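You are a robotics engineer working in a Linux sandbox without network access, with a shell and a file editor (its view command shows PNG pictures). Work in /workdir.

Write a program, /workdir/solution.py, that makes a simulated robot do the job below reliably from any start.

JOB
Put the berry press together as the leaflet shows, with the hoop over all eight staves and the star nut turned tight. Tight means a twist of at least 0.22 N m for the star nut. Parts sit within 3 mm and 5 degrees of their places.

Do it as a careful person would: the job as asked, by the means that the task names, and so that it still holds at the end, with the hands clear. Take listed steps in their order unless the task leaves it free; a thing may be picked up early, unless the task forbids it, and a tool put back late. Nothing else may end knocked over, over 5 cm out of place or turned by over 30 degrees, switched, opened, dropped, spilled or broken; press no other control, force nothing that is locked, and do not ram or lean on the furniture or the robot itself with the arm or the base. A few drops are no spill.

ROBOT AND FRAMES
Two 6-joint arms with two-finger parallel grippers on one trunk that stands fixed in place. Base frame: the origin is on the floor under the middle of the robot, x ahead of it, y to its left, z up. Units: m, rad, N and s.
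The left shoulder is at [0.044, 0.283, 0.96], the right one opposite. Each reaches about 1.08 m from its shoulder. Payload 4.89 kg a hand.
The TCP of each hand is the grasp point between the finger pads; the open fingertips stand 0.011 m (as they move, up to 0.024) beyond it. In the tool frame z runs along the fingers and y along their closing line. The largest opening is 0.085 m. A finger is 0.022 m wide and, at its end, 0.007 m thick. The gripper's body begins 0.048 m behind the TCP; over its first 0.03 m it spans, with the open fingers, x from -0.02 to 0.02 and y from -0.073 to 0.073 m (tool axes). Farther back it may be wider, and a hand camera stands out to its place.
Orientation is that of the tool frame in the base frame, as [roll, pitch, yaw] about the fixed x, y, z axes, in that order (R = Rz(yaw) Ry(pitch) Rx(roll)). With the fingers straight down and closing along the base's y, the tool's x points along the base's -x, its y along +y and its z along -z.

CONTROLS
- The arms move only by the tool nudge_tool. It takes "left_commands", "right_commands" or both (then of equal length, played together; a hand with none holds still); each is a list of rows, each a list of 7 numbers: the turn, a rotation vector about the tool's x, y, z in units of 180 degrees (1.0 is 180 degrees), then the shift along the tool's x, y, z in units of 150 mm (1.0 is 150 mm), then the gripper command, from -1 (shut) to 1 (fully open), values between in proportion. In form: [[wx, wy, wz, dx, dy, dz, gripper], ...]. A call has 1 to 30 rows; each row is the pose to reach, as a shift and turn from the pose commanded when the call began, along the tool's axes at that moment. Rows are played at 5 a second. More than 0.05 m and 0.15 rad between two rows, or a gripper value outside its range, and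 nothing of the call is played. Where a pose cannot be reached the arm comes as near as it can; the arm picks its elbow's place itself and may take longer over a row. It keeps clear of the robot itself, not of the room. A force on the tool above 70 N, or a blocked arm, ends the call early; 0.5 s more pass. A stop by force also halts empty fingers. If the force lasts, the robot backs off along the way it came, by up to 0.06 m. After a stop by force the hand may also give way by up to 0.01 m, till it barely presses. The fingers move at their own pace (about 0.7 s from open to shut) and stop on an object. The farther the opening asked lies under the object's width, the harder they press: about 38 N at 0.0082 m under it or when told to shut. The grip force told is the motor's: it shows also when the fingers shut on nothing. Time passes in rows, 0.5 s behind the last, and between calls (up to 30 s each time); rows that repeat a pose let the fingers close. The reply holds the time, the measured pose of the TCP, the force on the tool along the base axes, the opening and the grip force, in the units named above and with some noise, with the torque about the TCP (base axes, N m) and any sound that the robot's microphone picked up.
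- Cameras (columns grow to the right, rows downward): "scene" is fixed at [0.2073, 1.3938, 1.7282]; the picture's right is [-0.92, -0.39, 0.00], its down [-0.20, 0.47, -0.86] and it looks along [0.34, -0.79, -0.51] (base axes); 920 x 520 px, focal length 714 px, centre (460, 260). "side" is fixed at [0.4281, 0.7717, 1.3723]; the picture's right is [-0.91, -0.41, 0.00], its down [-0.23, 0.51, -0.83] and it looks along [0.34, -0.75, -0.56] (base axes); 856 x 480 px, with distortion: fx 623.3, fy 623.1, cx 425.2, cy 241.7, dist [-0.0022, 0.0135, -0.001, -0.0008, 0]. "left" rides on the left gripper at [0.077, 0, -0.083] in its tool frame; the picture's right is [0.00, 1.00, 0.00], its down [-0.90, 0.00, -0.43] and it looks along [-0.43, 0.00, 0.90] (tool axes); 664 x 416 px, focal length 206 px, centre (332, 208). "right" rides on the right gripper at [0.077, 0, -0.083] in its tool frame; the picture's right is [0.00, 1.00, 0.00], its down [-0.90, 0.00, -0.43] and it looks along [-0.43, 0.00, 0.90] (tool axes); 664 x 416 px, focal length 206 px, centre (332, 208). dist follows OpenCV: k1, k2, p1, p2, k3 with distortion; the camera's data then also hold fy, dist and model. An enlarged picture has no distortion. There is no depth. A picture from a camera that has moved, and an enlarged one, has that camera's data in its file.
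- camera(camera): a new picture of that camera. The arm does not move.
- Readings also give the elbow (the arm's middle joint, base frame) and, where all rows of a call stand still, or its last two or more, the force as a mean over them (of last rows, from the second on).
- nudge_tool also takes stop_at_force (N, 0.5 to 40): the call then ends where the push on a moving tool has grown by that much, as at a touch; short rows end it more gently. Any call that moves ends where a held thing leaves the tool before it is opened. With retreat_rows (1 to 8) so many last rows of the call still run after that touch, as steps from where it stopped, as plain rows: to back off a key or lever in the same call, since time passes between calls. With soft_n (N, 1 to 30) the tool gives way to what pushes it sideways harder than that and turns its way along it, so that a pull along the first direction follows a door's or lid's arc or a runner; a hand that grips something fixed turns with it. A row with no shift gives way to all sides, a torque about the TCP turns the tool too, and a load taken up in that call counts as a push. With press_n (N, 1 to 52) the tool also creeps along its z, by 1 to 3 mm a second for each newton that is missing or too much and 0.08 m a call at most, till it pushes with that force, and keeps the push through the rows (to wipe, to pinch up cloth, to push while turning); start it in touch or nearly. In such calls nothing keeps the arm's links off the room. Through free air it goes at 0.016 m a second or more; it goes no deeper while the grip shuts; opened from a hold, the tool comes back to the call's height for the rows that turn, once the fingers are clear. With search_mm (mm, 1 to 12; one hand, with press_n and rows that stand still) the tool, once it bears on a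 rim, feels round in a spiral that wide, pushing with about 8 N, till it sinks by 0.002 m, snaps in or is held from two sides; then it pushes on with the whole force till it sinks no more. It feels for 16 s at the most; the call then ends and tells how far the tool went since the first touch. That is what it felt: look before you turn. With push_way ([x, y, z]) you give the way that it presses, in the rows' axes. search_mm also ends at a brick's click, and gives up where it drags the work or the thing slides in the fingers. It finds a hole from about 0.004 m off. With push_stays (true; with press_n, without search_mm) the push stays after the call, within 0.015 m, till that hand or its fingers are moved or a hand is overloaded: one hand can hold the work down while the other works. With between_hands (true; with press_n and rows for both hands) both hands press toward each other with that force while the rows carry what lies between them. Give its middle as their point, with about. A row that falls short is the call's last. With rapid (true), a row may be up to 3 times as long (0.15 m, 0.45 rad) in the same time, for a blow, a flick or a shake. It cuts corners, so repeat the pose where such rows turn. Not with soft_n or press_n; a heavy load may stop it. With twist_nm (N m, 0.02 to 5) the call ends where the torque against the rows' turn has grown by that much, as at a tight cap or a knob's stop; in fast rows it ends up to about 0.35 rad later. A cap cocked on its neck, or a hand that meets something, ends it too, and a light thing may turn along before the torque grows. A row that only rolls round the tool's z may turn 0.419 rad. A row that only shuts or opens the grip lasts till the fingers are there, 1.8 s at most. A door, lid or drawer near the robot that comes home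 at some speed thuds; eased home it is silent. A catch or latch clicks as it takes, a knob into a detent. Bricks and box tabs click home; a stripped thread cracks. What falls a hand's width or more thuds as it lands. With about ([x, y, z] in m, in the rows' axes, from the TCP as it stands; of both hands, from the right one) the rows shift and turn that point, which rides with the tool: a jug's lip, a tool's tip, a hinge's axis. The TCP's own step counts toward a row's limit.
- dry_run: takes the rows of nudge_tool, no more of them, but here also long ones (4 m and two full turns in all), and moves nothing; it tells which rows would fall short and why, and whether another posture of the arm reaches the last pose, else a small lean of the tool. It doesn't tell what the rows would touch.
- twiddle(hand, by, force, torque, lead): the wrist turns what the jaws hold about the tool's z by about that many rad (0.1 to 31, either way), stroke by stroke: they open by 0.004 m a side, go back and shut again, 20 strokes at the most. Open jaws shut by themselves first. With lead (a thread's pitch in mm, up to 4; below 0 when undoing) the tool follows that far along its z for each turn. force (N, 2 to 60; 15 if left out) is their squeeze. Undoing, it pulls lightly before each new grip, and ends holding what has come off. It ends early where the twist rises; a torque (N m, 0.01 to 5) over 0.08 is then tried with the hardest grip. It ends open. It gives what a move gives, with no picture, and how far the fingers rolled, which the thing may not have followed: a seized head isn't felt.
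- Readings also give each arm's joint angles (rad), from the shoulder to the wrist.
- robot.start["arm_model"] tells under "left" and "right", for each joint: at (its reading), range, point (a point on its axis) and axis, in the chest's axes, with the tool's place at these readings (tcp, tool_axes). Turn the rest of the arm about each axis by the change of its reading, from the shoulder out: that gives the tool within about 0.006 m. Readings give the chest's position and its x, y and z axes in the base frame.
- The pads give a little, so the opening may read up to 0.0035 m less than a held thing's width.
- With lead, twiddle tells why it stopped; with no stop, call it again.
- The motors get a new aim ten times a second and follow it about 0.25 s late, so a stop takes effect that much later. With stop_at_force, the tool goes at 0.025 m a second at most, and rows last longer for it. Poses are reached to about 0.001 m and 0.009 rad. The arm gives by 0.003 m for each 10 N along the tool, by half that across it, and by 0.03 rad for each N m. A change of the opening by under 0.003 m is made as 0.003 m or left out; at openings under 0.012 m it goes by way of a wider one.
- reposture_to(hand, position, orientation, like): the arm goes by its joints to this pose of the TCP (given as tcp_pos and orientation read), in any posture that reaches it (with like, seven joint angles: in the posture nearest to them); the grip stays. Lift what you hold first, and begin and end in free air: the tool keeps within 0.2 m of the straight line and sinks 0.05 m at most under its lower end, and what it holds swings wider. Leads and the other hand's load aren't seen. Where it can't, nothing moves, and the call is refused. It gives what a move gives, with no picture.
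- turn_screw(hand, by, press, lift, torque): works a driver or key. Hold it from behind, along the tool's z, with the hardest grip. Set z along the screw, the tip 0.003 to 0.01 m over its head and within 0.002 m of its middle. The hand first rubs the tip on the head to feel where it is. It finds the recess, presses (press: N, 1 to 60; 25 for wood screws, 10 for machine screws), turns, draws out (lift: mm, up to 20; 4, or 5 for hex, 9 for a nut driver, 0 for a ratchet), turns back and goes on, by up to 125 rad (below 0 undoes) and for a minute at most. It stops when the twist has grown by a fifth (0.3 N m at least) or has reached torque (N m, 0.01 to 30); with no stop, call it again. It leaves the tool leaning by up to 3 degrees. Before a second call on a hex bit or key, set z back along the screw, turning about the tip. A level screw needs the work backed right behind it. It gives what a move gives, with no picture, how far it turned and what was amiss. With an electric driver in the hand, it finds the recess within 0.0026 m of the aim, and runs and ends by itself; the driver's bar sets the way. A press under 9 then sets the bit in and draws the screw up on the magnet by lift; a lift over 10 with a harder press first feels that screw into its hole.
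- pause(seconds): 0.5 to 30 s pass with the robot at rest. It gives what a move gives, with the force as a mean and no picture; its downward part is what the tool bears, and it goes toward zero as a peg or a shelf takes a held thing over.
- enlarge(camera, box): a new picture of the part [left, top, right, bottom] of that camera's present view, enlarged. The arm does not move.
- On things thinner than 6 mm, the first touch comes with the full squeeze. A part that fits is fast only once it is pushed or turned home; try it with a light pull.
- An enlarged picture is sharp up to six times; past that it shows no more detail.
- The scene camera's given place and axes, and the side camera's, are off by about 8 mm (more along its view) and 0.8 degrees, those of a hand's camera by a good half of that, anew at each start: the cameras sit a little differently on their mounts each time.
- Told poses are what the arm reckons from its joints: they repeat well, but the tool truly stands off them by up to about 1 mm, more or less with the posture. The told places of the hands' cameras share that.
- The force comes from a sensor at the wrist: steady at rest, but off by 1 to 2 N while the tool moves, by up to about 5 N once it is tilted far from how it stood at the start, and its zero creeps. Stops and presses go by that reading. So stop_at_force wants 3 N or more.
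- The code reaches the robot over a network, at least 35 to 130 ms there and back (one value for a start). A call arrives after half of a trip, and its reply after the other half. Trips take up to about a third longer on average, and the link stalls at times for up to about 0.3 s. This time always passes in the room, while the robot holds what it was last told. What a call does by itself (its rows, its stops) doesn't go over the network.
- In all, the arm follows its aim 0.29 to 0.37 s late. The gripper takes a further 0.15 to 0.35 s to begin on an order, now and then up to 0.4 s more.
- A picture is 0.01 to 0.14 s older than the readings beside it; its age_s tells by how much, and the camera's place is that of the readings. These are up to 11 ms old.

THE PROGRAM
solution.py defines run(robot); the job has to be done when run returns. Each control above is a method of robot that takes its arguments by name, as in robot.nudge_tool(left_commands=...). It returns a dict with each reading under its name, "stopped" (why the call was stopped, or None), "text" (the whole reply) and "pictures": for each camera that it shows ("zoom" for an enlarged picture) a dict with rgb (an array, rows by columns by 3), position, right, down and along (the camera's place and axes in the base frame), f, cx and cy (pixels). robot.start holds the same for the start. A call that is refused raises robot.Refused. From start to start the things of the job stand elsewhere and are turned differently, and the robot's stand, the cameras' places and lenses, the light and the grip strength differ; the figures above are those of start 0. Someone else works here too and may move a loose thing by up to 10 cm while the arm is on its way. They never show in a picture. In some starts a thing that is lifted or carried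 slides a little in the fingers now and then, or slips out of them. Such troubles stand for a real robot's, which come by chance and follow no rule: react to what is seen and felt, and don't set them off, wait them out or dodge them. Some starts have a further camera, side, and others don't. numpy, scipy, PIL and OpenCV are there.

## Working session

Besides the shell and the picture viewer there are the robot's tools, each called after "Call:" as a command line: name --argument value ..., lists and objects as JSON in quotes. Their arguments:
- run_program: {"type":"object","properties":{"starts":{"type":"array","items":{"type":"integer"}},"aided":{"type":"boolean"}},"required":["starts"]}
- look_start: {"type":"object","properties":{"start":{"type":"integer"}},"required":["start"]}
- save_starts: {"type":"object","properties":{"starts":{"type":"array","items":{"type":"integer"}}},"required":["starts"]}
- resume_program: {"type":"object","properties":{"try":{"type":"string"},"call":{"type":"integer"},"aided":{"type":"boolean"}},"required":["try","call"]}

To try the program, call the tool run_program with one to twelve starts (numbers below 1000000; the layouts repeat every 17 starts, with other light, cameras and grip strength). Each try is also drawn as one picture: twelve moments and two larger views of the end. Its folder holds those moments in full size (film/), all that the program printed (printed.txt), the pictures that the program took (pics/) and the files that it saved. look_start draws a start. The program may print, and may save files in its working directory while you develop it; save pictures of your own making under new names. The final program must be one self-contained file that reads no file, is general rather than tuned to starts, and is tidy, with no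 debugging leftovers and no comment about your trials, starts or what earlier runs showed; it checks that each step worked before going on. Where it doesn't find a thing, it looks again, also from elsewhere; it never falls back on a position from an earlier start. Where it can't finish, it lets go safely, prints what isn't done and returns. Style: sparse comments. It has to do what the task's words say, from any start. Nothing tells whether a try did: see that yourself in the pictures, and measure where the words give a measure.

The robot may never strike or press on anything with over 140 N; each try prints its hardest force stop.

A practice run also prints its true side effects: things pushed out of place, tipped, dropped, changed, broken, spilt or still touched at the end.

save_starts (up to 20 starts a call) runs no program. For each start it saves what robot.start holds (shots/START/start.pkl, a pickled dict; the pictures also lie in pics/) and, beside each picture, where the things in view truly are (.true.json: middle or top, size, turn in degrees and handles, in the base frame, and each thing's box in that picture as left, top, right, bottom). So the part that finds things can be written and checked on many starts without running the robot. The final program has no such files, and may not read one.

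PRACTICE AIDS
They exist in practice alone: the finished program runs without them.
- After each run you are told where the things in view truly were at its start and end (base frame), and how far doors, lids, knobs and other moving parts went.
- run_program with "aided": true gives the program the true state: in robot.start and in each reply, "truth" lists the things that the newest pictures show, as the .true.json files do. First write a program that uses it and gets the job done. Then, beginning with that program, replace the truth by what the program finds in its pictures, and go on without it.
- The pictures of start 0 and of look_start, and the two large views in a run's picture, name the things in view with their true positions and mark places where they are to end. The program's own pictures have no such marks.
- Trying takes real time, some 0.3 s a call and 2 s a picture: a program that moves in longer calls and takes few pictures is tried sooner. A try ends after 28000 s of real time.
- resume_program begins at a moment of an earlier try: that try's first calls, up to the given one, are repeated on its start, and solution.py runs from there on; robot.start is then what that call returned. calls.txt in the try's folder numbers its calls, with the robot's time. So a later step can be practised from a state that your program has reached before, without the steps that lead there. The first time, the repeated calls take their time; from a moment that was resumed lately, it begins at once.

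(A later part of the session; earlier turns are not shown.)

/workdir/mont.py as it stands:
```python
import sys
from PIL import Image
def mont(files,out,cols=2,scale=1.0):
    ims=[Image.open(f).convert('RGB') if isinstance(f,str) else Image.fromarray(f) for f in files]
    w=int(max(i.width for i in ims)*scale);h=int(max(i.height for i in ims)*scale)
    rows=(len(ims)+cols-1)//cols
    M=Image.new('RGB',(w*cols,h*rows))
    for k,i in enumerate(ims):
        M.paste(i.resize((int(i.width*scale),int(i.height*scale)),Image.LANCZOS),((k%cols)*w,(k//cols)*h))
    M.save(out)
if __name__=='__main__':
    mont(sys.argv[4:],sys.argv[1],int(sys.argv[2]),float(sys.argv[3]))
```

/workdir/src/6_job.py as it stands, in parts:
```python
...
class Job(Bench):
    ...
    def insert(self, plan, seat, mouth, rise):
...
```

```bash
cd /workdir && cat src/6_job.py
```

```text
# ------------------------------------------------------------------ handling

Plan = namedtuple('Plan', 'merit hand thing frame hold')


class Bench(Cell):
    """Picking parts up, lowering them and putting them down."""

    def best_seat(self, hand, kind, hold, seat, rise):
        """The merit and the turn of the seat that suits this hold best."""
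        seats = likes(seat, 2 if kind is STAVE else 36)
        merits = hand.merits([turned * hold for turned in seats], rise * UP, self.obstacles(), kind.width + 0.008)
        return merits.max(), seats[merits.argmax()]

    def plan(self, things, seat, rise):
        """The hand, upright part and hold that suit both the picking and the placing, or None."""
        kind = things[0].kind
        for extra in (0, 5, 10):
            plans = []
            for hand, hold in itertools.product(self.hands, kind.holds(kind.lean + extra * DEG)):
                placing = self.best_seat(hand, kind, hold, seat, rise)[0]
                for thing in (thing for thing in things if placing > 0 and thing.frame.tilt < 10 * DEG):
                    frames = likes(thing.frame, kind.symmetry)
                    merits = hand.merits([frame * hold for frame in frames], 0.06 * UP, self.obstacles(thing),
                                         kind.width + kind.play)
                    plans += [Plan(picking + placing - 3 * abs(frame.p[1] - hand.base[1])
                                   - self.in_shade(thing, frame * hold), hand, thing, frame, hold)
                              for picking, frame in zip(merits, frames) if picking > 0]
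            if plans:
                return max(plans, key=lambda plan: plan.merit)
        return None

    def in_shade(self, thing, tool):
        """Whether a stave stands between the camera and the thing."""
        between = 0.4 * thing.frame.p + 0.6 * (tool * CAMERA).p
        return any(norm((other.frame.p - between)[:2]) < 0.02 for other in self.loose(STAVE) if other is not thing)

    def pick(self, plan):
        hand, thing, kind = plan.hand, plan.thing, plan.thing.kind
        thing.frame = plan.frame
        hand.opening = min(kind.width + kind.play, OPEN)
        if not self.go(hand, (thing.frame * plan.hold).moved(0.045 * UP)):
            raise Mishap(f'the way to the {kind.name} was blocked')
        view = self.screen(hand.look(thing.outline()), thing)
        if kind is STAVE:
            frame, quality = fit([view], kind.above_rack, thing.frame, [0.002, 0.0003, 0.0005, 0, 0, 0.005])
        else:
            frame, quality = fit([view], kind.edges, thing.frame, [0.002, 0.002, 0.0005, 0, 0, 0.01 * kind.lobes])
        if quality < 0.5:
            raise Mishap(f'the {kind.name} was no longer where it had been seen')
        thing.frame = frame
        self.take(hand, thing, plan.hold, kind.width, UP)

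    def take(self, hand, thing, hold, width, way):
        """Come to the hold from this direction, grasp the part and lift it."""
        tool = thing.frame * hold
        if not (hand.line(tool.moved(0.025 * way)) and hand.line(tool, 0.005, stop_at_force=8)):
            raise Mishap(f'the fingers met something on their way to the {thing.kind.name}')
        hand.grasp(thing, hold, width)
        self.lift(hand)

    def lift(self, hand):
        """Raise the held part straight up, and off the spindle if it is on it."""
        low = hand.held.outline()[:, 2].min() - self.table
        threaded = norm(self.pan.frame.into(hand.held.frame.p)[:2]) < 0.03
        hand.shift(max(0.03, threaded * (SPINDLE_TOP + 0.012 - low)) * UP, 0.01)

    def measure_held(self, hand):
        """Measure how the part sits in the fingers; it may have slid down in them."""
        thing, kind = hand.held, hand.held.kind
        view = self.screen(hand.look(thing.outline()), thing)
        if kind is STAVE:
            doubt = [0.001, 0.001, 0.002, 0.01, 0.01, 0.003]
        else:
            doubt = [0.002, 0.001, 0.002, 0.01, 0.03, 0.02 * kind.lobes]
        guesses = [thing.frame.moved(-slide * MM * UP) for slide in (0, 2.5, -2.5, 5, 7.5, 10)]
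        frame, quality = best_fit([view], kind.edges, guesses, doubt, (2, 1.2, 0.7, 0.5), hand.grip.inverse().p)
        if quality > 0.5:
            thing.frame, hand.grip = frame, hand.tool.inverse() * frame
        return quality > 0.5

    def measure_pan(self, hand):
        view = self.screen(hand.look(self.pan.outline()), self.pan)
        frame, _ = fit([view], lambda eye: PAN.rim, self.pan.frame, [0.002, 0.002, 0.0005, 0, 0, 0], (4, 2, 1))
        frame, quality = fit([view], PAN.edges, frame, [0.001] * 3 + [0, 0, 0.005], (1.2, 0.7, 0.5))
        if quality < 0.5:
            raise Mishap('the pan was no longer where it had been seen')
        self.shift_pan(frame)

    def lower(self, hand, mouth, level):
        """Lower the held part past the mouth to its level, feeling for the way where it sticks."""
        def height():
            return hand.held.frame.p[2] - self.table

        stages = [(mouth + 0.003, 0.005), (max(mouth - 0.01, level + 0.002), 0.0015),
                  (level + 0.004, 0.005), (level - 0.003, 0.001)]
        for search in (2, 3, 4, 0):
            for goal, step in stages:
                if height() > goal + 0.002 and not hand.shift((goal - height()) * UP, step, stop_at_force=7):
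                    break
            if height() > level + 0.0025:
                self.measure_held(hand)
            if height() < level + 0.0025:
                return
            if search:
                hand.send([hand.aim] * 3, press_n=8, search_mm=search, push_way=(-UP @ hand.aim.R).tolist())
        if height() > mouth - 0.008:
            raise Mishap(f'the {hand.held.kind.name} would not go down to its seat')

    # -------------------------------------------------------------- parts that lie awkwardly

    def any_holds(self, thing):
        """Holds from above on a part in any pose: (the part's frame, hold, width, points of contact)."""
        kind, found = thing.kind, []
        skin = kind.skin()[:, :3]
        frames = [thing.frame, flipped(thing.frame, kind)] if kind.reversible else [thing.frame]
        for frame, (point, closing, width) in itertools.product(frames, kind.pinches()):
            up, across = UP @ frame.R, np.cross(closing, heading(0) if closing[2] else UP)
            balls = gripper_balls(width + 0.014)
            for angle in np.arange(0, 360, 15) * DEG:
                along = turn(angle * closing) @ across
                if along @ up > -0.45:
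                    continue
                for rise in np.arange(0, 0.0125, 0.002):
                    hold = pinch(point + rise * (up - (up @ closing) * closing),
                                 np.c_[np.cross(closing, along), closing, along], width)
                    contact = kind.contains(hold.out(pads(width))).sum(1).min()
                    if contact > 1 and (cdist(hold.out(balls[:, :3]), skin) > balls[:, 3:] + 0.001).all():
                        found.append((frame, hold, width, contact))
        return found

    def standing_room(self, hand, thing, hold, width):
        """The most upright pose on a free piece of the table in which a part so held can be let go."""
        spaces = np.array([(x, y, self.table, 0) for x, y in self.spaces]).reshape(-1, 1, 4)
        spaces = spaces[clearance(spaces, self.obstacles(thing)) > thing.kind.radius + 0.055, 0, :3]
        handy = np.array([thing.frame.p, self.pan.frame.p, hand.base + [0.55, 0, 0]])
        spaces = sorted(spaces, key=lambda p: cdist([p], handy).sum())[:48:6]
        axis = np.cross(hold.R[:, 2], -UP) + 1e-6 * hold.R[:, 1]
        skin = thing.kind.skin()[:, :3]
        for tilt in np.arange(0, 181, 10) * DEG if spaces else ():
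            R = turn(tilt * axis / norm(axis))
            rest = Frame(-np.r_[R[:2, 2] * thing.kind.height / 2, (skin @ R[2]).min()], R)
            poses = [spot * rest for space in spaces for spot in likes(Frame(space), 12)]
            merits = hand.merits([pose * hold for pose in poses], 0.04 * UP, self.blocks(thing), width + 0.008)
            if merits.max() > 0:
                far = np.array([norm(pose.p - thing.frame.p) for pose in poses])
                return poses[np.argmax((merits > 0) * (10 + merits - 4 * far))]
        return None

    def put_down(self, hand):
        """Set the held part on a free piece of the table, or else on whatever is below it."""
        thing = hand.held
        pose = self.standing_room(hand, thing, hand.grip.inverse(), hand.span)
        if pose and self.go(hand, pose.moved(0.03 * UP) * hand.grip.inverse()):
            self.measure_held(hand)
            hand.line(pose.moved(0.015 * UP) * hand.grip.inverse(), 0.01)
        height = thing.frame.out(thing.kind.skin()[:, :3])[:, 2].min() - self.table
        hand.shift(-(height + 0.004) * UP, 0.002, stop_at_force=4)
        hand.release()
        hand.shift(-0.05 * hand.aim.R[:, 2])

    def stand_up(self, thing):
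        """Take the part in whatever way there is, and put it on a free piece of the table."""
        holds, options = self.any_holds(thing), []
        tools = [frame * hold for frame, hold, *_ in holds]
        for hand, width in itertools.product(self.hands, {width for *_, width, _ in holds}):
            chosen = [k for k in range(len(holds)) if holds[k][2] == width]
            merits = np.min([hand.merits([tools[k] for k in chosen], [-0.045 * tools[k].R[:, 2] for k in chosen],
                                         self.blocks(thing), opening) for opening in (width, width + 0.014)], 0)
            options += [(merit + min(holds[k][3], 8) / 4 - 3 * holds[k][1].R[2, 2], hand, *holds[k][:3])
                        for k, merit in zip(chosen, merits) if merit > 0]
        ranked = []
        for merit, hand, frame, hold, width in sorted(options, key=lambda option: -option[0])[:30]:
            pose = self.standing_room(hand, thing, hold, width)
            if pose:
                ranked.append((merit - pose.tilt / (3 * DEG), hand, frame, hold, width))
        for _, hand, frame, hold, width in sorted(ranked, key=lambda option: -option[0])[:5]:
            thing.frame, way = frame, -(frame * hold).R[:, 2]
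            hand.opening = min(width + 0.014, OPEN)
            if self.go(hand, (frame * hold).moved(0.045 * way)):
                self.take(hand, thing, hold, width, way)
                self.put_down(hand)
                return True
        return False

    def ways_out(self, thing):
        """Level shifts that take the part past what is near it to more room, the best first."""
        balls, blocks = thing.kind.balls, self.obstacles(thing)
        balls = np.c_[thing.frame.out(balls[:, :3]), balls[:, 3]][:, None]
        table = cv2.convexHull(np.float32(self.spaces))
        length, ways = np.arctan2(*thing.frame.R[1::-1, 2]), []
        for angle in length + np.arange(0, 360, 15) * DEG:
            shifts = np.arange(0, 0.141, 0.01)[:, None] * heading(angle)
            gaps = np.array([clearance(balls + np.r_[shift, 0], blocks) for shift in shifts])
            rubbing = (0.002 - gaps).clip(0).mean(1)
            inside = np.array([cv2.pointPolygonTest(table, (balls.mean(0)[0, :2] + shift[:2]).tolist(), True)
                               for shift in shifts])
            passable = np.minimum.accumulate((rubbing < rubbing[0] + 0.0002) & (inside > min(inside[0], 0) - 0.01))
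            room = gaps.clip(0, 0.04).mean(1) - 0.04 * np.linalg.norm(shifts, axis=1)
            gain = passable * (room - room[0])
            ways.append((gain.max(), shifts[gain.argmax()]))
        return [shift for gain, shift in sorted(ways, key=lambda way: -way[0]) if gain > 0.002]

    def drag_out(self, thing):
        """Press the fingertips on a part that cannot be pinched, and slide it out."""
        skin = thing.kind.skin()
        tops = thing.frame.out(skin[skin[:, 3:] @ thing.frame.R[2] > 0.7 * np.linalg.norm(skin[:, 3:], axis=1), :3])
        middle = thing.frame.out(thing.kind.height / 2 * UP)
        options = [(norm(top - middle), Frame(top, tool_axes(yaw, lean * DEG))
                    * Frame([-0.011 * np.sign(lean), 0, -fingertip(0)]))
                   for top in tops[::1 + len(tops) // 16] for yaw in np.arange(0, 360, 20) * DEG
                   for lean in (0, 15, 30, -15, -30)]
        if not options:
            return False
        off_middle, tools = zip(*options)
        for shift, hand in itertools.product(self.ways_out(thing)[:4], self.nearest_first(middle)):
            merits = np.min([hand.merits(tools, way, self.blocks(thing), 0) for way in (shift, 0.04 * UP)], 0)
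            tool = tools[np.argmax((merits > 0) * (5 + merits - 60 * np.array(off_middle)))]
            hand.opening = 0
            if merits.max() > 0 and self.go(hand, tool.moved(0.04 * UP)):
                hand.line(tool.moved(0.01 * UP), 0.01)
                hand.shift(-0.018 * UP, 0.002, stop_at_force=4)
                hand.shift(shift, 0.005, press_n=5, push_way=(-UP @ hand.aim.R).tolist(), stop_at_force=15)
                hand.shift(0.05 * UP)
                return True
        return False

    def clear_hands(self):
        """Put down what is held; draw empty hands back from the work."""
        for hand in self.hands:
            if hand.held:
                self.lift(hand)
                self.put_down(hand)
            elif self.pan and hand.tool.p[2] < self.table + SPINDLE_TOP + 0.05:
                hand.release()
                hand.shift(0.06 * UP, stop_at_force=15)


# ------------------------------------------------------------------ the job

PITCH, TIGHT, THREAD = 0.00175, 0.36, 0.010
SOCKET_ORDER = (7, 0, 1, 6, 2, 5, 3, 4)


def is_tight(twists):
    return sum(twist > TIGHT for twist in twists) >= 2


class Job(Bench):

    def __init__(self, robot):
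        super().__init__(robot)
        self.part = None

    def stack_height(self):
        return PAN_FLOOR + sum(t.kind.height for t in self.things if t.seated and t.kind not in (STAVE, HOOP, NUT))

    def seat(self, kind):
        """The next seat for this kind, in the pan's frame, and the height of the way in."""
        if kind is STAVE:
            socket = SOCKET_ORDER[len(self.seated(STAVE))]
            return upright([0, 0, 0], socket * np.pi / 4) * Frame([SOCKET_RADIUS, 0, PAN_FLOOR]), SOCKET_TOP
        if kind is HOOP:
            return Frame((PAN_FLOOR + STAVE.height - 0.017) * UP), PAN_FLOOR + STAVE.height
        return Frame((self.stack_height() + THREAD * (kind is NUT)) * UP), SPINDLE_TOP

    def sits(self, thing, frame, seat):
        """Whether this pose is the part's seat; the nut may be anywhere along its thread."""
        miss = (self.pan.frame * seat).inverse() * frame
        if thing.kind is NUT:
            miss.p[2] -= np.clip(miss.p[2], -THREAD, 0.002)
        turned = thing.kind is STAVE and abs(wrap(miss.yaw, np.pi)) > 4 * DEG
        return norm(miss.p) < 0.0025 and miss.tilt < 4 * DEG and not turned

    def look_for(self, kind, seat):
        """Search for the part in work, wherever and however it lies."""
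        near = (self.part or self.pan).frame.p
        if self.part in self.things:
            self.things.remove(self.part)
        self.part = self.search(kind, near, self.pan.frame * seat)
        self.part.seated = self.sits(self.part, self.part.frame, seat)

    def choose(self, kind, seat):
        """The loose parts of this kind whose places are known well enough to fetch them."""
        if self.part is None:
            things = self.loose(STAVE) if kind is STAVE else [self.locate(kind)]
            if all(things):
                return things
        self.look_for(kind, seat)
        return [self.part]

    def set_part(self, kind):
        """Fetch one part and lower it into its socket, over the staves or down the spindle."""
        seat, mouth = self.seat(kind)
        rise = (SOCKET_TOP if kind is STAVE else SPINDLE_TOP) + 0.013 - seat.p[2]
        for _ in range(6):
            things = self.choose(kind, seat)
            self.part = things[0]
            if self.part.seated:
                return
            plan = self.plan(things, self.pan.frame * seat, rise)
            if plan or not (self.stand_up(self.part) or self.drag_out(self.part)):
                break
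        # A part that cannot be had now may be free once the others of its kind are gone.
        plan = plan or self.plan(self.loose(kind), self.pan.frame * seat, rise)
        if plan is None:
            raise Trouble(f'no hand can bring the {kind.name} to its place')
        self.part = plan.thing
        self.pick(plan)
        self.insert(plan, seat, mouth, rise)

    def insert(self, plan, seat, mouth, rise):
        def above_seat(height):
            return (self.pan.frame * seat).moved(height * UP) * hand.grip.inverse()

        hand, thing, kind = plan.hand, plan.thing, plan.thing.kind
        aside = 0.01 * (self.pan.frame * seat).R[:, 0] * (kind is STAVE)
        seat = self.pan.frame.inverse() * self.best_seat(hand, kind, plan.hold, self.pan.frame * seat, rise)[1]
        if not any(self.go(hand, above_seat(rise).moved(offset)) for offset in (aside, 0 * UP)):
            raise Mishap('there was no way to the pan')
        if not self.measure_held(hand):
            raise Mishap(f'the {kind.name} has shifted in the fingers')
        self.measure_pan(hand)
        hand.line(above_seat(rise - 0.01), 0.005)
        self.lower(hand, mouth, seat.p[2])
        hand.release()
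        hand.shift(rise * UP)
        if not self.confirm(hand, thing, seat):
            raise Mishap(f'the {kind.name} does not sit in its place')

    def confirm(self, hand, thing, seat):
        thing.frame = self.pan.frame * seat
        view = self.screen(hand.look(thing.outline()), thing)
        model = STAVE.above_rack if thing.kind is STAVE else thing.kind.edges
        guesses = [thing.frame.moved(proud * MM * UP) for proud in (0, 4, 7, 10, 14)]
        frame, quality = best_fit([view], model, guesses, [0.0005, 0.0005, 0.001] + [0.005] * 3, (1.5, 1, 0.7, 0.5))
        thing.seated = quality > 0.55 and self.sits(thing, frame, seat)
        return thing.seated

    # -------------------------------------------------------------- the star nut

    def plan_strokes(self, nut, hold):
        """The hand, the heading at which its strokes begin, and how far they turn."""
        seats = likes(upright(self.pan.frame.out(self.stack_height() * UP), nut.frame.yaw), 36)
        merits = np.array([hand.merits([seat * hold for seat in seats], 0.035 * UP, self.obstacles(nut),
                                       NUT.width + 0.012) for hand in self.hands])
        for steps, least in ((18, 3.5), (12, 2.5), (6, 0), (3, 0)):
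            # The pads meet flats at every third of these headings.
            worst = np.min([np.roll(merits, k, 1) for k in range(steps + 1)], 0)[:, ::3]
            if worst.max() > least:
                hand, start = np.unravel_index(worst.argmax(), worst.shape)
                return self.hands[hand], seats[3 * start].yaw, steps * 10 * DEG
        raise Trouble('there is no room to turn the star nut')

    def swing(self, hand, angle, lead=0.0, step=0.12, **options):
        """Turn the hand about the spindle."""
        count = int(abs(angle) / step) + 1
        angles = angle * np.minimum(np.arange(1, count + 2) / count, 1)
        return hand.send([hand.aim.turned(a * UP, self.pan.frame.p).moved(lead * a / 2 / np.pi * UP) for a in angles],
                         **options)

    def nut_gap(self, hand, nut):
        """Measure how far the nut stands above the collar."""
        nut.frame = upright([*self.pan.frame.p[:2], nut.frame.p[2]], nut.frame.yaw)
        guesses = [nut.frame.moved(rise * MM * UP) for rise in (0, 2, -2)]
        frame, quality = best_fit([hand.look(nut.outline())], NUT.edges, guesses, [0.0005, 0.0005, 0.002, 0, 0, 0.1],
                                  (3, 2, 1.2, 0.7, 0.5))
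        if quality < 0.45:
            raise Mishap('the star nut was not seen on the spindle')
        nut.frame = frame
        return frame.p[2] - self.table - self.stack_height()

    def screw_down(self):
        """Turn the nut, stroke by stroke, till it sits on the collar and takes the full twist."""
        if self.part:
            self.set_part(NUT)
        nut, (hold,) = self.seated(NUT)[0], NUT.holds(NUT.lean)
        self.part = nut
        hand, start, span = self.plan_strokes(nut, hold)

        def tool(turned):
            return upright([*self.pan.frame.p[:2], nut.frame.p[2]], start - turned) * hold

        hand.opening = NUT.width + 0.012
        if not self.go(hand, tool(span).moved(0.035 * UP)):
            raise Mishap('the way to the star nut was blocked')
        self.measure_pan(hand)
        gap, twists, free = self.nut_gap(hand, nut), [], True
        for _ in range(int(9 * 2 * np.pi / span)):
            if not hand.line(tool(span), 0.01, stop_at_force=8):
                raise Mishap('the fingers met something beside the star nut')
            free &= gap > 0.002
            idle, steps = [hand.torque[2]], 1 if free else round(span / (30 * DEG))
            for _ in range(steps):
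                self.swing(hand, span / steps, step=0.14)
                idle.append(hand.torque[2])
            hand.line(tool(0))
            hand.shut_on(nut, NUT.width)
            if gap > THREAD - 0.001:
                hand.shift(-0.001 * UP)
            if free:
                free = self.swing(hand, -span, PITCH, twist_nm=0.45)
            else:
                self.tighten(hand, idle[::-1], span, twists)
            nut.frame = hand.tool * hold.inverse()
            hand.release()
            gap = self.nut_gap(hand, nut)
            if is_tight(twists):
                if gap > 0.0025:
                    raise Trouble('the star nut is tight but not down on the collar')
                hand.shift(0.05 * UP)
                return
        raise Trouble('the star nut did not become tight')

    def tighten(self, hand, idle, span, twists):
        """One stroke that feels the twist. idle: what the sensor reads along it with open jaws."""
        turned = 0.0
        while turned < span - 0.001 and not is_tight(twists):
            angle = min(span - turned, (2.5 if max(twists[-3:], default=0) > 0.12 else 10) * DEG)
            self.swing(hand, -angle, PITCH)
            turned += angle
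            twists.append(hand.torque[2] - np.interp(turned, np.linspace(0, span, len(idle)), idle))

    # -------------------------------------------------------------- the order of work

    def steps(self):
        kinds = [DRAIN, *[STAVE] * 8, HOOP, PLATE, BLOCK, BLOCK, COLLAR, NUT]
        return [('finding the parts', self.survey),
                *((f'fitting the {kind.name}', partial(self.set_part, kind)) for kind in kinds),
                ('tightening the star nut', self.screw_down)]

    def attempt(self, step):
        """Do a step; after a mishap free the hands, see how things stand and begin it again."""
        self.part = None
        for again in range(6):
            try:
                if again:
                    self.clear_hands()
                    if step != self.survey:
                        self.check_pan()
                return step()
            except Mishap as mishap:
                print(f'{mishap}; trying again')
        raise Trouble('it went wrong too often')

    def leave(self):
        """Let go of everything and draw both hands back."""
        for move in (self.clear_hands, self.clear_hands, *(partial(self.park, hand) for hand in self.hands)):
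            try:
                move()
            except Trouble as trouble:
                print(trouble)


def run(robot):
    job = Job(robot)
    steps = job.steps()
    try:
        while steps:
            job.attempt(steps[0][1])
            steps.pop(0)
        print('The press is put together and the star nut is tight.')
    except Trouble as trouble:
        print(f'Stopped: {trouble}. Not done: {", ".join(dict.fromkeys(name for name, _ in steps))}.')
    job.leave()
```

Call:
run_program --starts '[101,102,103,104]'

```text
start 101: the program ran to its end; ended at 871 s after 461 calls; force stops 0; side effects: none; picture: runs/022_start101/film.png
truly, at the start (base frame, m): oak stave middle [0.667, 0.24, 0.79], turned -90.0 degrees; oak stave middle [0.713, 0.24, 0.79], turned -90.0 degrees; oak stave middle [0.759, 0.24, 0.79], turned -90.0 degrees; oak stave middle [0.805, 0.24, 0.79], turned -90.0 degrees; oak stave middle [0.667, 0.17, 0.79], turned -90.0 degrees; oak stave middle [0.713, 0.17, 0.79], turned -90.0 degrees; oak stave middle [0.759, 0.17, 0.79], turned -90.0 degrees; oak stave middle [0.805, 0.17, 0.79], turned -90.0 degrees; drain plate middle [0.591, 0.249, 0.751], turned 8.0 degrees; basket hoop middle [0.827, -0.188, 0.75], turned -167.0 degrees; pressing plate middle [0.877, 0.479, 0.771], turned 75.0 degrees; oak block middle [0.674, -0.25, 0.75], turned 125.0 degrees; oak block middle [0.651, -0.165, 0.75], turned 152.0 degrees; thrust collar middle [0.641, -0.379, 0.748], turned -152.0 degrees; star nut middle [0.971, -0.316, 0.752], turned 23.0 degrees; press pan middle [0.755, 0.0, 0.839], turned -90.0 degrees
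truly, at the end (base frame, m): oak stave middle [0.805, -0.04, 0.825], turned 45.0 degrees; oak stave middle [0.822, 0.0, 0.825], turned -90.0 degrees; oak stave middle [0.806, 0.04, 0.825], turned -45.0 degrees; oak stave middle [0.766, -0.056, 0.825], turned 0.0 degrees; oak stave middle [0.766, 0.056, 0.825], turned 0.0 degrees; oak stave middle [0.726, -0.04, 0.825], turned -45.0 degrees; oak stave middle [0.727, 0.04, 0.825], turned 45.0 degrees; oak stave middle [0.71, 0.0, 0.825], turned -90.0 degrees; drain plate middle [0.765, 0.0, 0.791], turned -11.0 degrees; basket hoop middle [0.765, 0.0, 0.864], turned -146.0 degrees; pressing plate middle [0.765, 0.0, 0.833], turned 47.0 degrees; oak block middle [0.766, 0.0, 0.894], turned 144.0 degrees; oak block middle [0.765, 0.0, 0.874], turned -168.0 degrees; thrust collar middle [0.766, 0.0, 0.912], turned -122.0 degrees; star nut middle [0.766, 0.0, 0.932], turned -13.0 degrees
The press is put together and the star nut is tight.

start 102: the program ran to its end; ended at 878 s after 485 calls; force stops 0; side effects: none; picture: runs/022_start102/film.png
truly, at the start (base frame, m): oak stave middle [0.667, 0.29, 0.79], turned -90.0 degrees; oak stave middle [0.713, 0.29, 0.79], turned -90.0 degrees; oak stave middle [0.759, 0.29, 0.79], turned -90.0 degrees; oak stave middle [0.805, 0.29, 0.79], turned -90.0 degrees; oak stave middle [0.667, 0.22, 0.79], turned -90.0 degrees; oak stave middle [0.713, 0.22, 0.79], turned -90.0 degrees; oak stave middle [0.759, 0.22, 0.79], turned -90.0 degrees; oak stave middle [0.805, 0.22, 0.79], turned -90.0 degrees; drain plate middle [0.584, 0.129, 0.751], turned 10.0 degrees; basket hoop middle [0.857, -0.194, 0.75], turned -98.0 degrees; pressing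 plate middle [0.903, 0.385, 0.771], turned -136.0 degrees; oak block middle [0.669, -0.128, 0.75], turned 21.0 degrees; oak block middle [0.665, -0.426, 0.75], turned 178.0 degrees; thrust collar middle [0.764, -0.408, 0.748], turned 79.0 degrees; star nut middle [0.652, -0.251, 0.752], turned -138.0 degrees; press pan middle [0.755, 0.05, 0.839], turned -90.0 degrees
truly, at the end (base frame, m): oak stave middle [0.805, 0.01, 0.825], turned 45.0 degrees; oak stave middle [0.822, 0.05, 0.825], turned -90.0 degrees; oak stave middle [0.805, 0.09, 0.825], turned -45.0 degrees; oak stave middle [0.765, -0.006, 0.825], turned 0.0 degrees; oak stave middle [0.766, 0.106, 0.825], turned 0.0 degrees; oak stave middle [0.726, 0.011, 0.825], turned -45.0 degrees; oak stave middle [0.726, 0.09, 0.825], turned 45.0 degrees; oak stave middle [0.71, 0.05, 0.825], turned -90.0 degrees; drain plate middle [0.766, 0.051, 0.791], turned 2.0 degrees; basket hoop middle [0.765, 0.05, 0.864], turned -77.0 degrees; pressing plate middle [0.765, 0.05, 0.833], turned -162.0 degrees; oak block middle [0.765, 0.05, 0.874], turned 31.0 degrees; oak block middle [0.765, 0.05, 0.894], turned -152.0 degrees; thrust collar middle [0.766, 0.051, 0.912], turned 108.0 degrees; star nut middle [0.766, 0.05, 0.932], turned -149.0 degrees
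the pressing plate was no longer where it had been seen; trying again
The press is put together and the star nut is tight.

start 103: the program ran to its end; ended at 864 s after 462 calls; force stops 0; side effects: none; picture: runs/022_start103/film.png
truly, at the start (base frame, m): oak stave middle [0.617, 0.29, 0.79], turned -90.0 degrees; oak stave middle [0.663, 0.29, 0.79], turned -90.0 degrees; oak stave middle [0.709, 0.29, 0.79], turned -90.0 degrees; oak stave middle [0.755, 0.29, 0.79], turned -90.0 degrees; oak stave middle [0.617, 0.22, 0.79], turned -90.0 degrees; oak stave middle [0.663, 0.22, 0.79], turned -90.0 degrees; oak stave middle [0.709, 0.22, 0.79], turned -90.0 degrees; oak stave middle [0.755, 0.22, 0.79], turned -90.0 degrees; drain plate middle [0.668, 0.477, 0.751], turned -107.0 degrees; basket hoop middle [0.731, -0.212, 0.75], turned -17.0 degrees; pressing plate middle [0.928, 0.319, 0.771], turned -71.0 degrees; oak block middle [0.558, -0.292, 0.75], turned 95.0 degrees; oak block middle [0.541, -0.102, 0.75], turned 96.0 degrees; thrust collar middle [0.619, -0.37, 0.748], turned -83.0 degrees; star nut middle [0.69, -0.4, 0.752], turned -104.0 degrees; press pan middle [0.705, 0.05, 0.839], turned -90.0 degrees
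truly, at the end (base frame, m): oak stave middle [0.755, 0.01, 0.825], turned 45.0 degrees; oak stave middle [0.716, -0.006, 0.825], turned 0.0 degrees; oak stave middle [0.772, 0.05, 0.825], turned -90.0 degrees; oak stave middle [0.755, 0.09, 0.825], turned -45.0 degrees; oak stave middle [0.716, 0.106, 0.825], turned 0.0 degrees; oak stave middle [0.676, 0.01, 0.825], turned -45.0 degrees; oak stave middle [0.676, 0.09, 0.825], turned 45.0 degrees; oak stave middle [0.66, 0.05, 0.825], turned -90.0 degrees; drain plate middle [0.716, 0.05, 0.791], turned -147.0 degrees; basket hoop middle [0.716, 0.049, 0.864], turned 3.0 degrees; pressing plate middle [0.716, 0.05, 0.833], turned -89.0 degrees; oak block middle [0.715, 0.049, 0.894], turned 125.0 degrees; oak block middle [0.716, 0.05, 0.874], turned 106.0 degrees; thrust collar middle [0.715, 0.05, 0.912], turned -44.0 degrees; star nut middle [0.716, 0.05, 0.932], turned -74.0 degrees
The press is put together and the star nut is tight.

start 104: the program ran to its end; ended at 920 s after 501 calls; force stops 0; side effects: none; picture: runs/022_start104/film.png
truly, at the start (base frame, m): oak stave middle [0.767, 0.24, 0.79], turned -90.0 degrees; oak stave middle [0.813, 0.24, 0.79], turned -90.0 degrees; oak stave middle [0.859, 0.24, 0.79], turned -90.0 degrees; oak stave middle [0.905, 0.24, 0.79], turned -90.0 degrees; oak stave middle [0.767, 0.17, 0.79], turned -90.0 degrees; oak stave middle [0.813, 0.17, 0.79], turned -90.0 degrees; oak stave middle [0.859, 0.17, 0.79], turned -90.0 degrees; oak stave middle [0.905, 0.17, 0.79], turned -90.0 degrees; drain plate middle [0.763, 0.36, 0.751], turned -178.0 degrees; basket hoop middle [0.918, -0.192, 0.75], turned -108.0 degrees; pressing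 plate middle [1.027, 0.342, 0.771], turned -79.0 degrees; oak block middle [0.749, -0.371, 0.75], turned 75.0 degrees; oak block middle [0.708, -0.248, 0.75], turned 42.0 degrees; thrust collar middle [0.992, -0.329, 0.748], turned 134.0 degrees; star nut middle [0.719, -0.15, 0.752], turned 132.0 degrees
truly, at the end (base frame, m): oak stave middle [0.866, 0.056, 0.825], turned 0.0 degrees; oak stave middle [0.866, -0.056, 0.825], turned 0.0 degrees; oak stave middle [0.922, 0.0, 0.825], turned -90.0 degrees; oak stave middle [0.906, 0.04, 0.825], turned -45.0 degrees; oak stave middle [0.906, -0.04, 0.825], turned -135.0 degrees; oak stave middle [0.827, -0.04, 0.825], turned -45.0 degrees; oak stave middle [0.826, 0.039, 0.825], turned 45.0 degrees; oak stave middle [0.81, 0.0, 0.825], turned -90.0 degrees; drain plate middle [0.866, 0.0, 0.791], turned 152.0 degrees; basket hoop middle [0.866, 0.0, 0.864], turned -88.0 degrees; pressing plate middle [0.867, 0.0, 0.833], turned -89.0 degrees; oak block middle [0.866, 0.0, 0.894], turned 105.0 degrees; oak block middle [0.866, 0.0, 0.874], turned 63.0 degrees; thrust collar middle [0.866, 0.0, 0.912], turned 153.0 degrees; star nut middle [0.866, 0.0, 0.932], turned 95.0 degrees
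The press is put together and the star nut is tight.
```

```bash
cd /workdir && cp solution.py dev/solution_022.py && cat dev/dropper.py dev/wrap.py dev/t_full.py dev/dry.py res.sh tr.sh dev/t_a.py; ls runs/021_start23
```

```text
# dev: forced drops at a random moment of the carry
DROP = dict(at=None)
_send2 = Hand.send
def _dropping_send(self, frames, **o):
    if self.held is None or DROP['at'] is None or 'search_mm' in o or sys._getframe(1).f_code.co_name == 'jaws': return _send2(self, frames, **o)
    if DROP['at'] >= len(frames):
        DROP['at'] -= len(frames); return _send2(self, frames, **o)
    k, DROP['at'] = DROP['at'], None
    frames = frames[:k + 3]
    rows = [[*(rotvec(self.aim.R.T @ f.R) / np.pi).tolist(), *(self.aim.into(f.p) / 0.15).tolist(), -1 if i < k else min(1, 2 * (self.width + 0.012) / OPEN - 1)] for i, f in enumerate(frames)]
    self.read(self.robot.nudge_tool(**{self.name + '_commands': rows + rows[-1:] * 3})); self.aim = self.tool
    trace('DROP', self.held.kind.name, 'from', f3((frames[k] * self.grip).p), 'width', f3(self.width))
    self.jaws(0)
    return False
Hand.send = _dropping_send
def before(c, n):
    if 'rng' not in DROP: DROP['rng'] = np.random.default_rng(int(c.hands[0].tool.p[0] * 1e4 + c.hands[1].tool.p[2] * 1e7) + SEED)
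    rng = DROP['rng']
    DROP['at'] = int(rng.integers(3, 24) if 2 <= n <= 9 else rng.integers(4, 30)) if 1 <= n <= 15 and rng.random() < (P_STAVE if 2 <= n <= 9 else P_DISC) else None


# ======== development wrapper (not part of the final program)
import pickle, sys, time, traceback
LOG = []
_look = Hand.look
def _logged_look(self, around=None):
    r = self.robot
    class Tap:
        Refused = r.Refused
        def __getattr__(s, name):
            def call(**kw):
                out = getattr(r, name)(**kw); s.out = out; return out
            return call
    tap = Tap(); self.robot = tap
    try: view = _look(self, around)
    finally: self.robot = r
    pic = next(iter(tap.out['pictures'].values()))
    view.n = len(LOG)
    LOG.append(dict(jpg=cv2.imencode('.png', pic['rgb'])[1].tobytes(), f=pic['f'], cx=pic['cx'], cy=pic['cy'], hand=self.name,
                    tool=(self.tool.p, self.tool.R), width=self.width, mount=(self.mount.p, self.mount.R), teal=self.teal,
                    caller=sys._getframe(1).f_code.co_name, truth=tap.out.get('truth'), time=self.reply.get('time'), fits=[]))
    return view
Hand.look = _logged_look
_fit = fit
def fit(views, model, frame, *a, **k):
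    out, q = _fit(views, model, frame, *a, **k)
    for v in views:
        if hasattr(v, 'n'):
            e = model(out.into(v.camera.p)); pts = out.out(e[:, :3])
            LOG[v.n]['fits'].append(dict(first=(frame.p, frame.R), out=(out.p, out.R), q=q, uv=v.pixels(pts[v.shows(pts)]).astype(np.float32), caller=sys._getframe(1).f_code.co_name, args=(a, k)))
    return out, q
def f3(v, k=1e3): return np.round(np.asarray(v) * k, 1).tolist()
def dump(): pickle.dump(LOG, open('log.pkl', 'wb'))
def state_of(obj):
    if isinstance(obj, Frame): return ('F', obj.p, obj.R)
    return obj
KINDS = {k.name: k for k in (PAN, STAVE, *DISCS)}
CALLS = [0]
class Counted:
    def __init__(s, r): s.r = r; s.start = r.start; s.Refused = r.Refused
    def __getattr__(s, name):
        def call(**kw):
            out = getattr(s.r, name)(**kw); CALLS[0] += 1
            if 'left_tcp_pos' in out: s.last = out
            if out.get('truth'): s.truth = out['truth']
            return out
        return call
def pack(f): return None if f is None else (f.p.tolist(), f.R.tolist())
def unpack(f): return None if f is None else Frame(*f)
def save_state(c, tag):
    st = dict(calls=CALLS[0], things=[(t.kind.name, pack(t.frame), float(t.score), t.seated) for t in c.things],
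              fixtures=[[float(x) for x in b] for b in c.fixtures], floor=float(c.floor), spaces=[(round(float(x),3),round(float(y),3)) for x,y in c.spaces],
              hands=[dict(base=h.base.tolist(), focal=h.focal, centre=h.centre.tolist(), size=h.size.tolist(), mount=pack(h.mount), teal=list(h.teal),
                          span=float(h.span), aim=pack(h.aim), opening=float(h.opening), grip=pack(h.grip), held=c.things.index(h.held) if h.held else None) for h in c.hands], part=c.things.index(c.part) if c.part in c.things else None)
    open(f'state_{tag}.txt', 'w').write(repr(st))
def restore(robot, st):
    c = Job.__new__(Job); CALLS[0] = st['calls']
    c.things = []
    for name, f, score, seated in st['things']:
        t = Thing(KINDS[name], unpack(f), score); t.seated = seated; c.things.append(t)
    c.floor, c.spaces, c.part = st.get('floor'), st.get('spaces'), None if st.get('part') is None else c.things[st['part']]
    c.pan = c.things[0]; c.fixtures = [Block(*b) for b in st['fixtures']]; c.hands = []
    reply = robot.start if 'left_tcp_pos' in robot.start else robot.pause(seconds=0.5)
    for name, d in zip(('left', 'right'), st['hands']):
        h = Hand.__new__(Hand); h.robot, h.name, h.side = robot, name, 1 if name == 'left' else -1
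        h.base, h.focal, h.centre, h.size = np.array(d['base']), d['focal'], np.array(d['centre']), np.array(d['size'])
        h.mount, h.teal, h.aim, h.opening, h.grip = unpack(d['mount']), d['teal'], unpack(d['aim']), d['opening'], unpack(d['grip'])
        h.held = None if d['held'] is None else c.things[d['held']]
        h.span = d.get('span', 0); h.dice = np.random.default_rng(0); h.read(reply); c.hands.append(h)
    return c
TRACE = open('trace.txt', 'w')
def trace(*a): print(*a, file=TRACE); TRACE.flush()
_send = Hand.send
def _traced_send(self, frames, **o):
    try: ok = _send(self, frames, **o)
    except Mishap as m:
        trace(CALLS[0], self.name[0], 'MISHAP', m, 'at', f3(self.tool.p), self.stopped); raise
    fr = sys._getframe(1); names = []
    while fr and len(names) < 2:
        if fr.f_code.co_name not in ('<genexpr>', 'follow', 'line', 'shift', 'travel', 'go', '<lambda>'): names.append(fr.f_code.co_name)
        fr = fr.f_back
    trace(CALLS[0], self.name[0], '/'.join(names[::-1]), 't', self.reply['time'], 'n', len(frames), 'at', f3(self.tool.p), 'err', f3(self.tool.p - frames[-1].p),
          np.round(rotvec(self.tool.R @ frames[-1].R.T) / DEG, 2).tolist(), 'F', self.force.tolist(), 'T', self.torque.tolist(), 'w', f3(self.width), {k: v for k, v in o.items() if k != 'push_way'} or '', self.stopped or '', '' if ok else 'NOT OK',
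          ' | '.join(l for l in self.reply['text'].split('\n') if not l.startswith(('left', 'right', 'time', 'chest', 'truth', 'stopped'))))
    return ok
Hand.send = _traced_send
_fit2 = fit
def fit(views, model, frame, *a, **k):
    out, q = _fit2(views, model, frame, *a, **k)
    d = frame.inverse() * out
    if not sys._getframe(1).f_code.co_name.startswith(('<', 'best_fit')): trace('   fit', sys._getframe(1).f_code.co_name, [getattr(v, 'n', None) for v in views], 'q %.2f' % q, 'at', f3(out.p), 'moved', f3(d.p), np.round(rotvec(d.R) / DEG, 2).tolist())
    return out, q
_best_fit = best_fit
def best_fit(views, model, guesses, *a, **k):
    out, q = _best_fit(views, model, guesses, *a, **k)
    d = guesses[0].inverse() * out
    trace('   fit', sys._getframe(1).f_code.co_name, [getattr(v, 'n', None) for v in views], 'q %.2f' % q, 'at', f3(out.p), 'moved', f3(d.p), np.round(rotvec(d.R) / DEG, 2).tolist())
    for v in views:
        if hasattr(v, 'n'): LOG[v.n]['fits'].sort(key=lambda f: np.allclose(f['out'][0], out.p, atol=1e-9))
    return out, q
_search = Job.search
def _traced_search(self, *a):
    t = _search(self, *a)
    trace('   FOUND', t.kind.name, f3(t.frame.out(t.kind.height / 2 * UP)), 'tilt', round(t.frame.tilt / DEG), 'pic', len(LOG) - 1); return t
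Job.search = _traced_search
def _wrapped(name):
    inner = getattr(Job, name)
    def outer(self, thing):
        SAVED[0] += 1; save_state(self, f'{name}{SAVED[0]}')
        ok = inner(self, thing); trace('   RESCUE', name, SAVED[0], ok); return ok
    setattr(Job, name, outer)
SAVED = [0]; _wrapped('stand_up'); _wrapped('drag_out')
_gap = Job.nut_gap
def _traced_gap(self, *a):
    g = _gap(self, *a); trace('gap', f3(g)); return g
Job.nut_gap = _traced_gap
_tighten = Job.tighten
def _traced_tighten(self, hand, idle, span, twists):
    _tighten(self, hand, idle, span, twists); trace('twists', hand.name, round(span / DEG), np.round(twists[-8:], 2).tolist())
Job.tighten = _traced_tighten
def begin(robot):
    robot = Counted(robot)
    return restore(robot, STATE) if 'STATE' in globals() else Job(robot)
def run(robot):
    c = begin(robot)
    try:
        for n, (name, step) in enumerate(c.steps()):
            if 'STATE' in globals() and n <= sum(t.seated for t in c.things): continue
            trace('STEP', n, name)
            if 'before' in globals(): before(c, n)
            c.attempt(step); save_state(c, n)
        print('done')
    except Exception:
        traceback.print_exc(file=sys.stdout, limit=-2)
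        save_state(c, 'fail')
    try: c.leave()
    finally: dump()
# offline: planning + routing through the whole job from a saved state (no pictures, no contact)
exec(open('/workdir/dev/off.py').read().split("if __name__")[0])
import time
src=open('/workdir/dev/wrap.py').read()
exec(src[src.index('KINDS ='):src.index('CALLS = [0]')]); CALLS=[0]
exec(src[src.index('def pack('):src.index('TRACE =')])
def trace(*a): pass
class FR:
    start={'left_tcp_pos':0}
def fake_read(self,reply):
    self.tool=self.aim; self.width=self.opening; self.stopped=None; self.force=self.torque=np.zeros(3)
Hand.read=fake_read
def fake_send(self,frames,**o):
    self.aim=frames[-1]; self.read(None); self.rows=getattr(self,'rows',0)+len(frames)
    if self.held is not None or self.opening==0: self.width=getattr(self,'hw',0)
    return True
Hand.send=fake_send
def state(run,tag): return restore(FR(),eval(open(f'/workdir/runs/{run}/state_{tag}.txt').read()))
def lean(h): return round(np.arccos(-h.R[2,2])/DEG)
#!/bin/bash
# ./res.sh RUN TAG test.py : build a solution that resumes from that saved state
cd /workdir; (echo; echo -n "STATE = "; cat runs/$1/state_$2.txt; echo) > /tmp/state.py
./mk.sh dev/wrap.py /tmp/state.py $3; grep -o "'calls': [0-9]*" /tmp/state.py
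#!/bin/bash
# ./tr.sh RUN PATTERN : compact trace
grep -E "$2" /workdir/runs/$1/trace.txt | sed -E 's/stopped in row ([0-9]+) \((left|right) hand\): /STOP\1 /; s/the force on the tool changed by as much as was asked/force/; s/; the commanded pose now lies on the row.s line, as far along as the tool got//; s/; the commanded pose is now the measured one/ =meas/; s/the (left|right) tool went since the first touch/went/; s/stop_at_force/saf/; s/, /,/g; s/ +/ /g' | cut -c1-${3:-260}
def run(robot):
    c = begin(robot)
    for h in c.hands: h.aim, h.opening = h.tool, h.width
    c.part = c.loose(STAVE)[0]
    try: c.set_part(STAVE); print('ok')
    except Exception: traceback.print_exc(file=sys.stdout, limit=-3)
    dump()
calls.txt
film
film.png
log.pkl
pics
printed.txt
solution.py
state_0.txt
state_drag_out2.txt
state_fail.txt
state_stand_up1.txt
trace.txt
```

```bash
cd /workdir && for s in 23 24; do echo == $s; grep -E "MISHAP|FOUND|RESCUE|DROP|Stopped|TROUBLE" runs/021_start$s/trace.txt | cut -c1-200 | tail -12; done
```

```text
== 23
DROP drain plate from [816.6, 100.1, 970.8] width 34.7
50 l MISHAP the drain plate slipped out of the fingers at [807.7, 101.9, 982.8] None
   FOUND drain plate [816.6, 100.4, 773.1] tilt 179 pic 29
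   RESCUE stand_up 1 False
   RESCUE drag_out 2 False
== 24
DROP drain plate from [766.1, 49.0, 969.9] width 36.1
50 l MISHAP the drain plate slipped out of the fingers at [757.8, 52.8, 981.6] None
   FOUND drain plate [766.4, 49.8, 774.0] tilt 179 pic 29
   RESCUE stand_up 1 False
   RESCUE drag_out 2 False
```

```bash
cd /workdir && cat dev/off.py; cat dev/rescue_off.py | head -50; python3 dev/off.py 021_start23 "[27,28,29]" 3 0.9 no
```

```text
import glob, pickle, sys, numpy as np, cv2
sys.path.insert(0,'/workdir')
from mont import mont
exec(''.join(open(f).read() for f in sorted(glob.glob('/workdir/src/[0-9]*.py'))))
def f3(v,k=1e3): return np.round(np.asarray(v)*k,1).tolist()
class FH:
    def __init__(s,e): s.name=e['hand']; s.mount=Frame(*e['mount']); s.teal=e['teal']; s.held=None
def load(run):
    return pickle.load(open(f'/workdir/runs/{run}/log.pkl','rb'))
def rgb(e): return cv2.imdecode(np.frombuffer(e['jpg'],np.uint8),1)
def view(e,h=None):
    h=h or FH(e); h.tool=Frame(*e['tool']); h.width=e['width']
    return View(dict(rgb=rgb(e),f=e['f'],cx=e['cx'],cy=e['cy']),h)
def dots(im,uv,col=(0,255,0)):
    for u,v in uv: cv2.circle(im,(int((u-.5)*16),int((v-.5)*16)),10,col,-1,cv2.LINE_AA,4)
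    return im
def show(L,ns,out='/tmp/m.png',cols=3,scale=.8,which=-1,over=True):
    ims=[]
    for n in ns:
        e=L[n]; im=rgb(e).copy()
        if e['fits'] and over:
            for f in ([e['fits'][which]] if which is not None else e['fits']): dots(im,f['uv'])
        cv2.putText(im,f"{n} {e['caller']} {[round(f['q'],2) for f in e['fits']][-4:]}",(4,16),0,.55,(255,255,0),1,cv2.LINE_AA)
        ims.append(cv2.resize(im,(664,int(im.shape[0]*664/im.shape[1])),interpolation=cv2.INTER_AREA))
    mont(ims,out,cols,scale)
if __name__=='__main__':
    L=load(sys.argv[1]); ns=eval(sys.argv[2]); show(L,ns,cols=int(sys.argv[3]) if len(sys.argv)>3 else 3,scale=float(sys.argv[4]) if len(sys.argv)>4 else .8,over=len(sys.argv)<6)
__name__='x'
evs=open("/tmp/ev.py").read()
exec(open('/workdir/dev/dry.py').read())
import re
exec(evs[evs.index("def cases():"):evs.index("if __name__")])
for run,k,L,ns,c,kind,srcp,t in cases():
    if len(sys.argv)>1 and not re.search(sys.argv[1],run+' '+k+' '+kind.name): continue
    t0=time.time()
    c.floor=c.table; pockets=c.fixtures[7:]; c.fixtures=c.fixtures[1:7]+rack_blocks([upright([b.x,b.y,c.table+RACK_FLOOR],b.yaw) for b in pockets])
    c.spaces=[(x,y) for x in np.arange(.58,1,.03) for y in np.arange(-.55,.55,.03)]
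    views=[view(L[n]) for n in ns[-3:]]
    ev=c.evidence(views,kind); wide=c.evidence([view(L[ns[0]])]+views[1:2],kind).spots(srcp,.3)
    guesses=[p for s in ev.spots(np.array(t['centre']),.08)[:1] for p in ev.poses(s)]
    thing=Thing(kind,Frame(t['centre']))
    for v in views: c.screen(v,thing)
    seat,mouth=c.seat(kind)
    f=ev.measure(guesses+[c.pan.frame*seat])
    out=[run[4:],k,kind.name[:9],'wide',[round(norm(s-t['centre'])*1e3) for s in wide]]
    if f:
        thing.frame=flipped(f,kind) if kind.reversible and f.tilt>np.pi/2 else f; c.things.append(thing)
        out+=['err',round(norm(f.out(kind.height/2*UP)-t['centre'])*1e3,1),'tilt',round(thing.frame.tilt/DEG),t['tilt'],'sits' if c.sits(thing,thing.frame,seat) else '']
        rise=(SOCKET_TOP if kind is STAVE else SPINDLE_TOP)+.013-seat.p[2]
        plan=c.plan([thing],c.pan.frame*seat,rise); t1=time.time()
        if plan: out+=['plan']
        else:
            def take(hand,thing,hold,width,way):
                hand.aim=thing.frame*hold; hand.held,hand.grip,hand.span=thing,hold.inverse(),width; hand.hw=width; hand.opening=0
                out.extend([hand.name,'w',f3(width),'lean',lean(hand.aim),'at',f3(hold.p)]); hand.shift(.03*UP)
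            c.take=take; c.measure_held=lambda hand:True
            def send(self,frames,**o):
                fake_send(self,frames)
                if self.held: self.held.frame=self.aim*self.grip
                return True
            Hand.send=send
            try: c.stand_up(thing); out+=['->',f3(thing.frame.p,1e2),'tilt',round(thing.frame.tilt/DEG),'lean',[lean(h.aim) for h in c.hands]]
            except Trouble as e: out+=[str(e)]
            out+=['%.0fs'%(time.time()-t1)]
    print(*out,flush=True)
```

View /tmp/m.png

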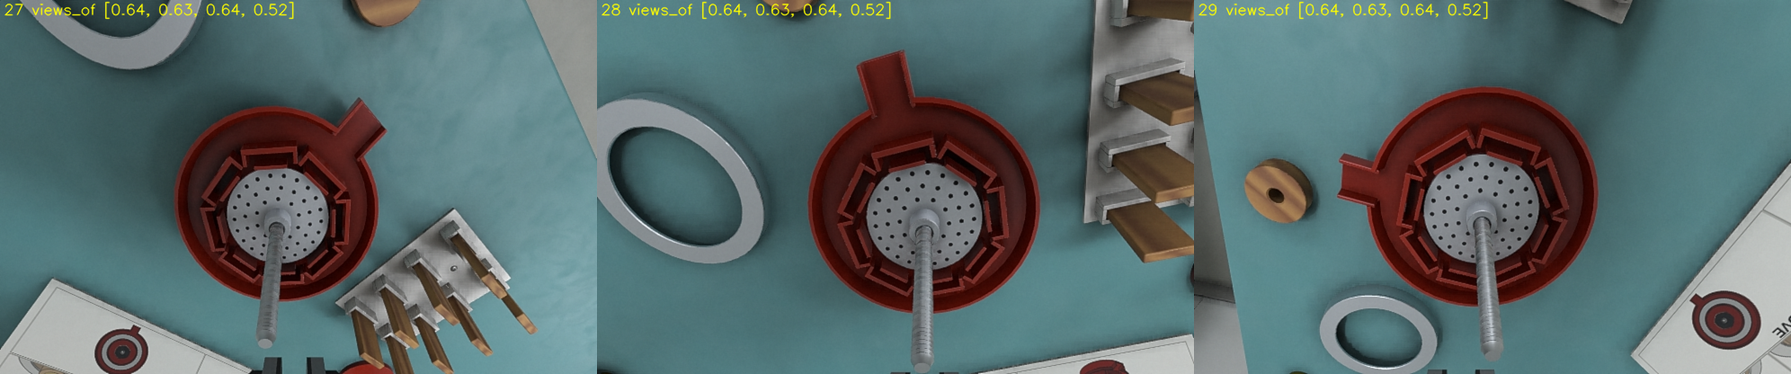

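```bash
cd /workdir && for s in 25 26 28 37; do echo == $s; grep -E "MISHAP|FOUND|RESCUE|DROP|Stopped|TROUBLE|STEP" runs/021_start$s/trace.txt | cut -c1-110 | sed 's/ the oak stave slipped out of the fingers//' | grep -v MISHAP | tail -9; done; python3 - <<'E'
import cv2,sys
sys.path.insert(0,'/workdir')
from mont import mont
a=cv2.imread('/workdir/start0/pics/000_side.png')[...,::-1]
print(a.shape)
E
```

```text
== 25
   FOUND oak stave [770.9, 67.8, 802.5] tilt 80 pic 226
   RESCUE stand_up 22 False
   RESCUE drag_out 23 True
   FOUND oak stave [769.0, 67.7, 802.7] tilt 81 pic 238
   RESCUE stand_up 24 False
   RESCUE drag_out 25 True
   FOUND oak stave [767.6, 68.7, 803.3] tilt 80 pic 244
   RESCUE stand_up 26 False
   RESCUE drag_out 27 False
== 26
   RESCUE stand_up 16 False
   RESCUE drag_out 17 True
   FOUND oak stave [554.4, -79.8, 803.8] tilt 81 pic 114
   RESCUE stand_up 18 False
   RESCUE drag_out 19 False
   FOUND oak stave [511.0, 120.3, 789.0] tilt 3 pic 124
   FOUND oak stave [655.2, -210.5, 784.3] tilt 0 pic 141
   FOUND oak stave [656.3, -210.1, 784.6] tilt 0 pic 158
   FOUND oak stave [651.6, -209.1, 784.6] tilt 0 pic 175
== 28
STEP 7 fitting the oak stave
DROP oak stave from [726.5, -89.0, 801.5] width 20.0
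   FOUND oak stave [727.2, -89.2, 824.1] tilt 1 pic 126
STEP 8 fitting the oak stave
DROP oak stave from [805.3, 120.9, 774.8] width 20.0
   FOUND oak stave [805.1, 120.2, 790.0] tilt 1 pic 136
STEP 9 fitting the oak stave
   RESCUE stand_up 5 False
   RESCUE drag_out 6 False
== 37
STEP 8 fitting the oak stave
DROP oak stave from [649.5, 309.1, 780.2] width 19.5
   FOUND oak stave [604.0, 303.4, 768.7] tilt 90 pic 104
   FOUND oak stave [582.6, 201.7, 757.6] tilt 87 pic 113
   RESCUE stand_up 3 False
   RESCUE drag_out 4 False
STEP 9 fitting the oak stave
   RESCUE stand_up 5 False
   RESCUE drag_out 6 False
(480, 856, 3)
```

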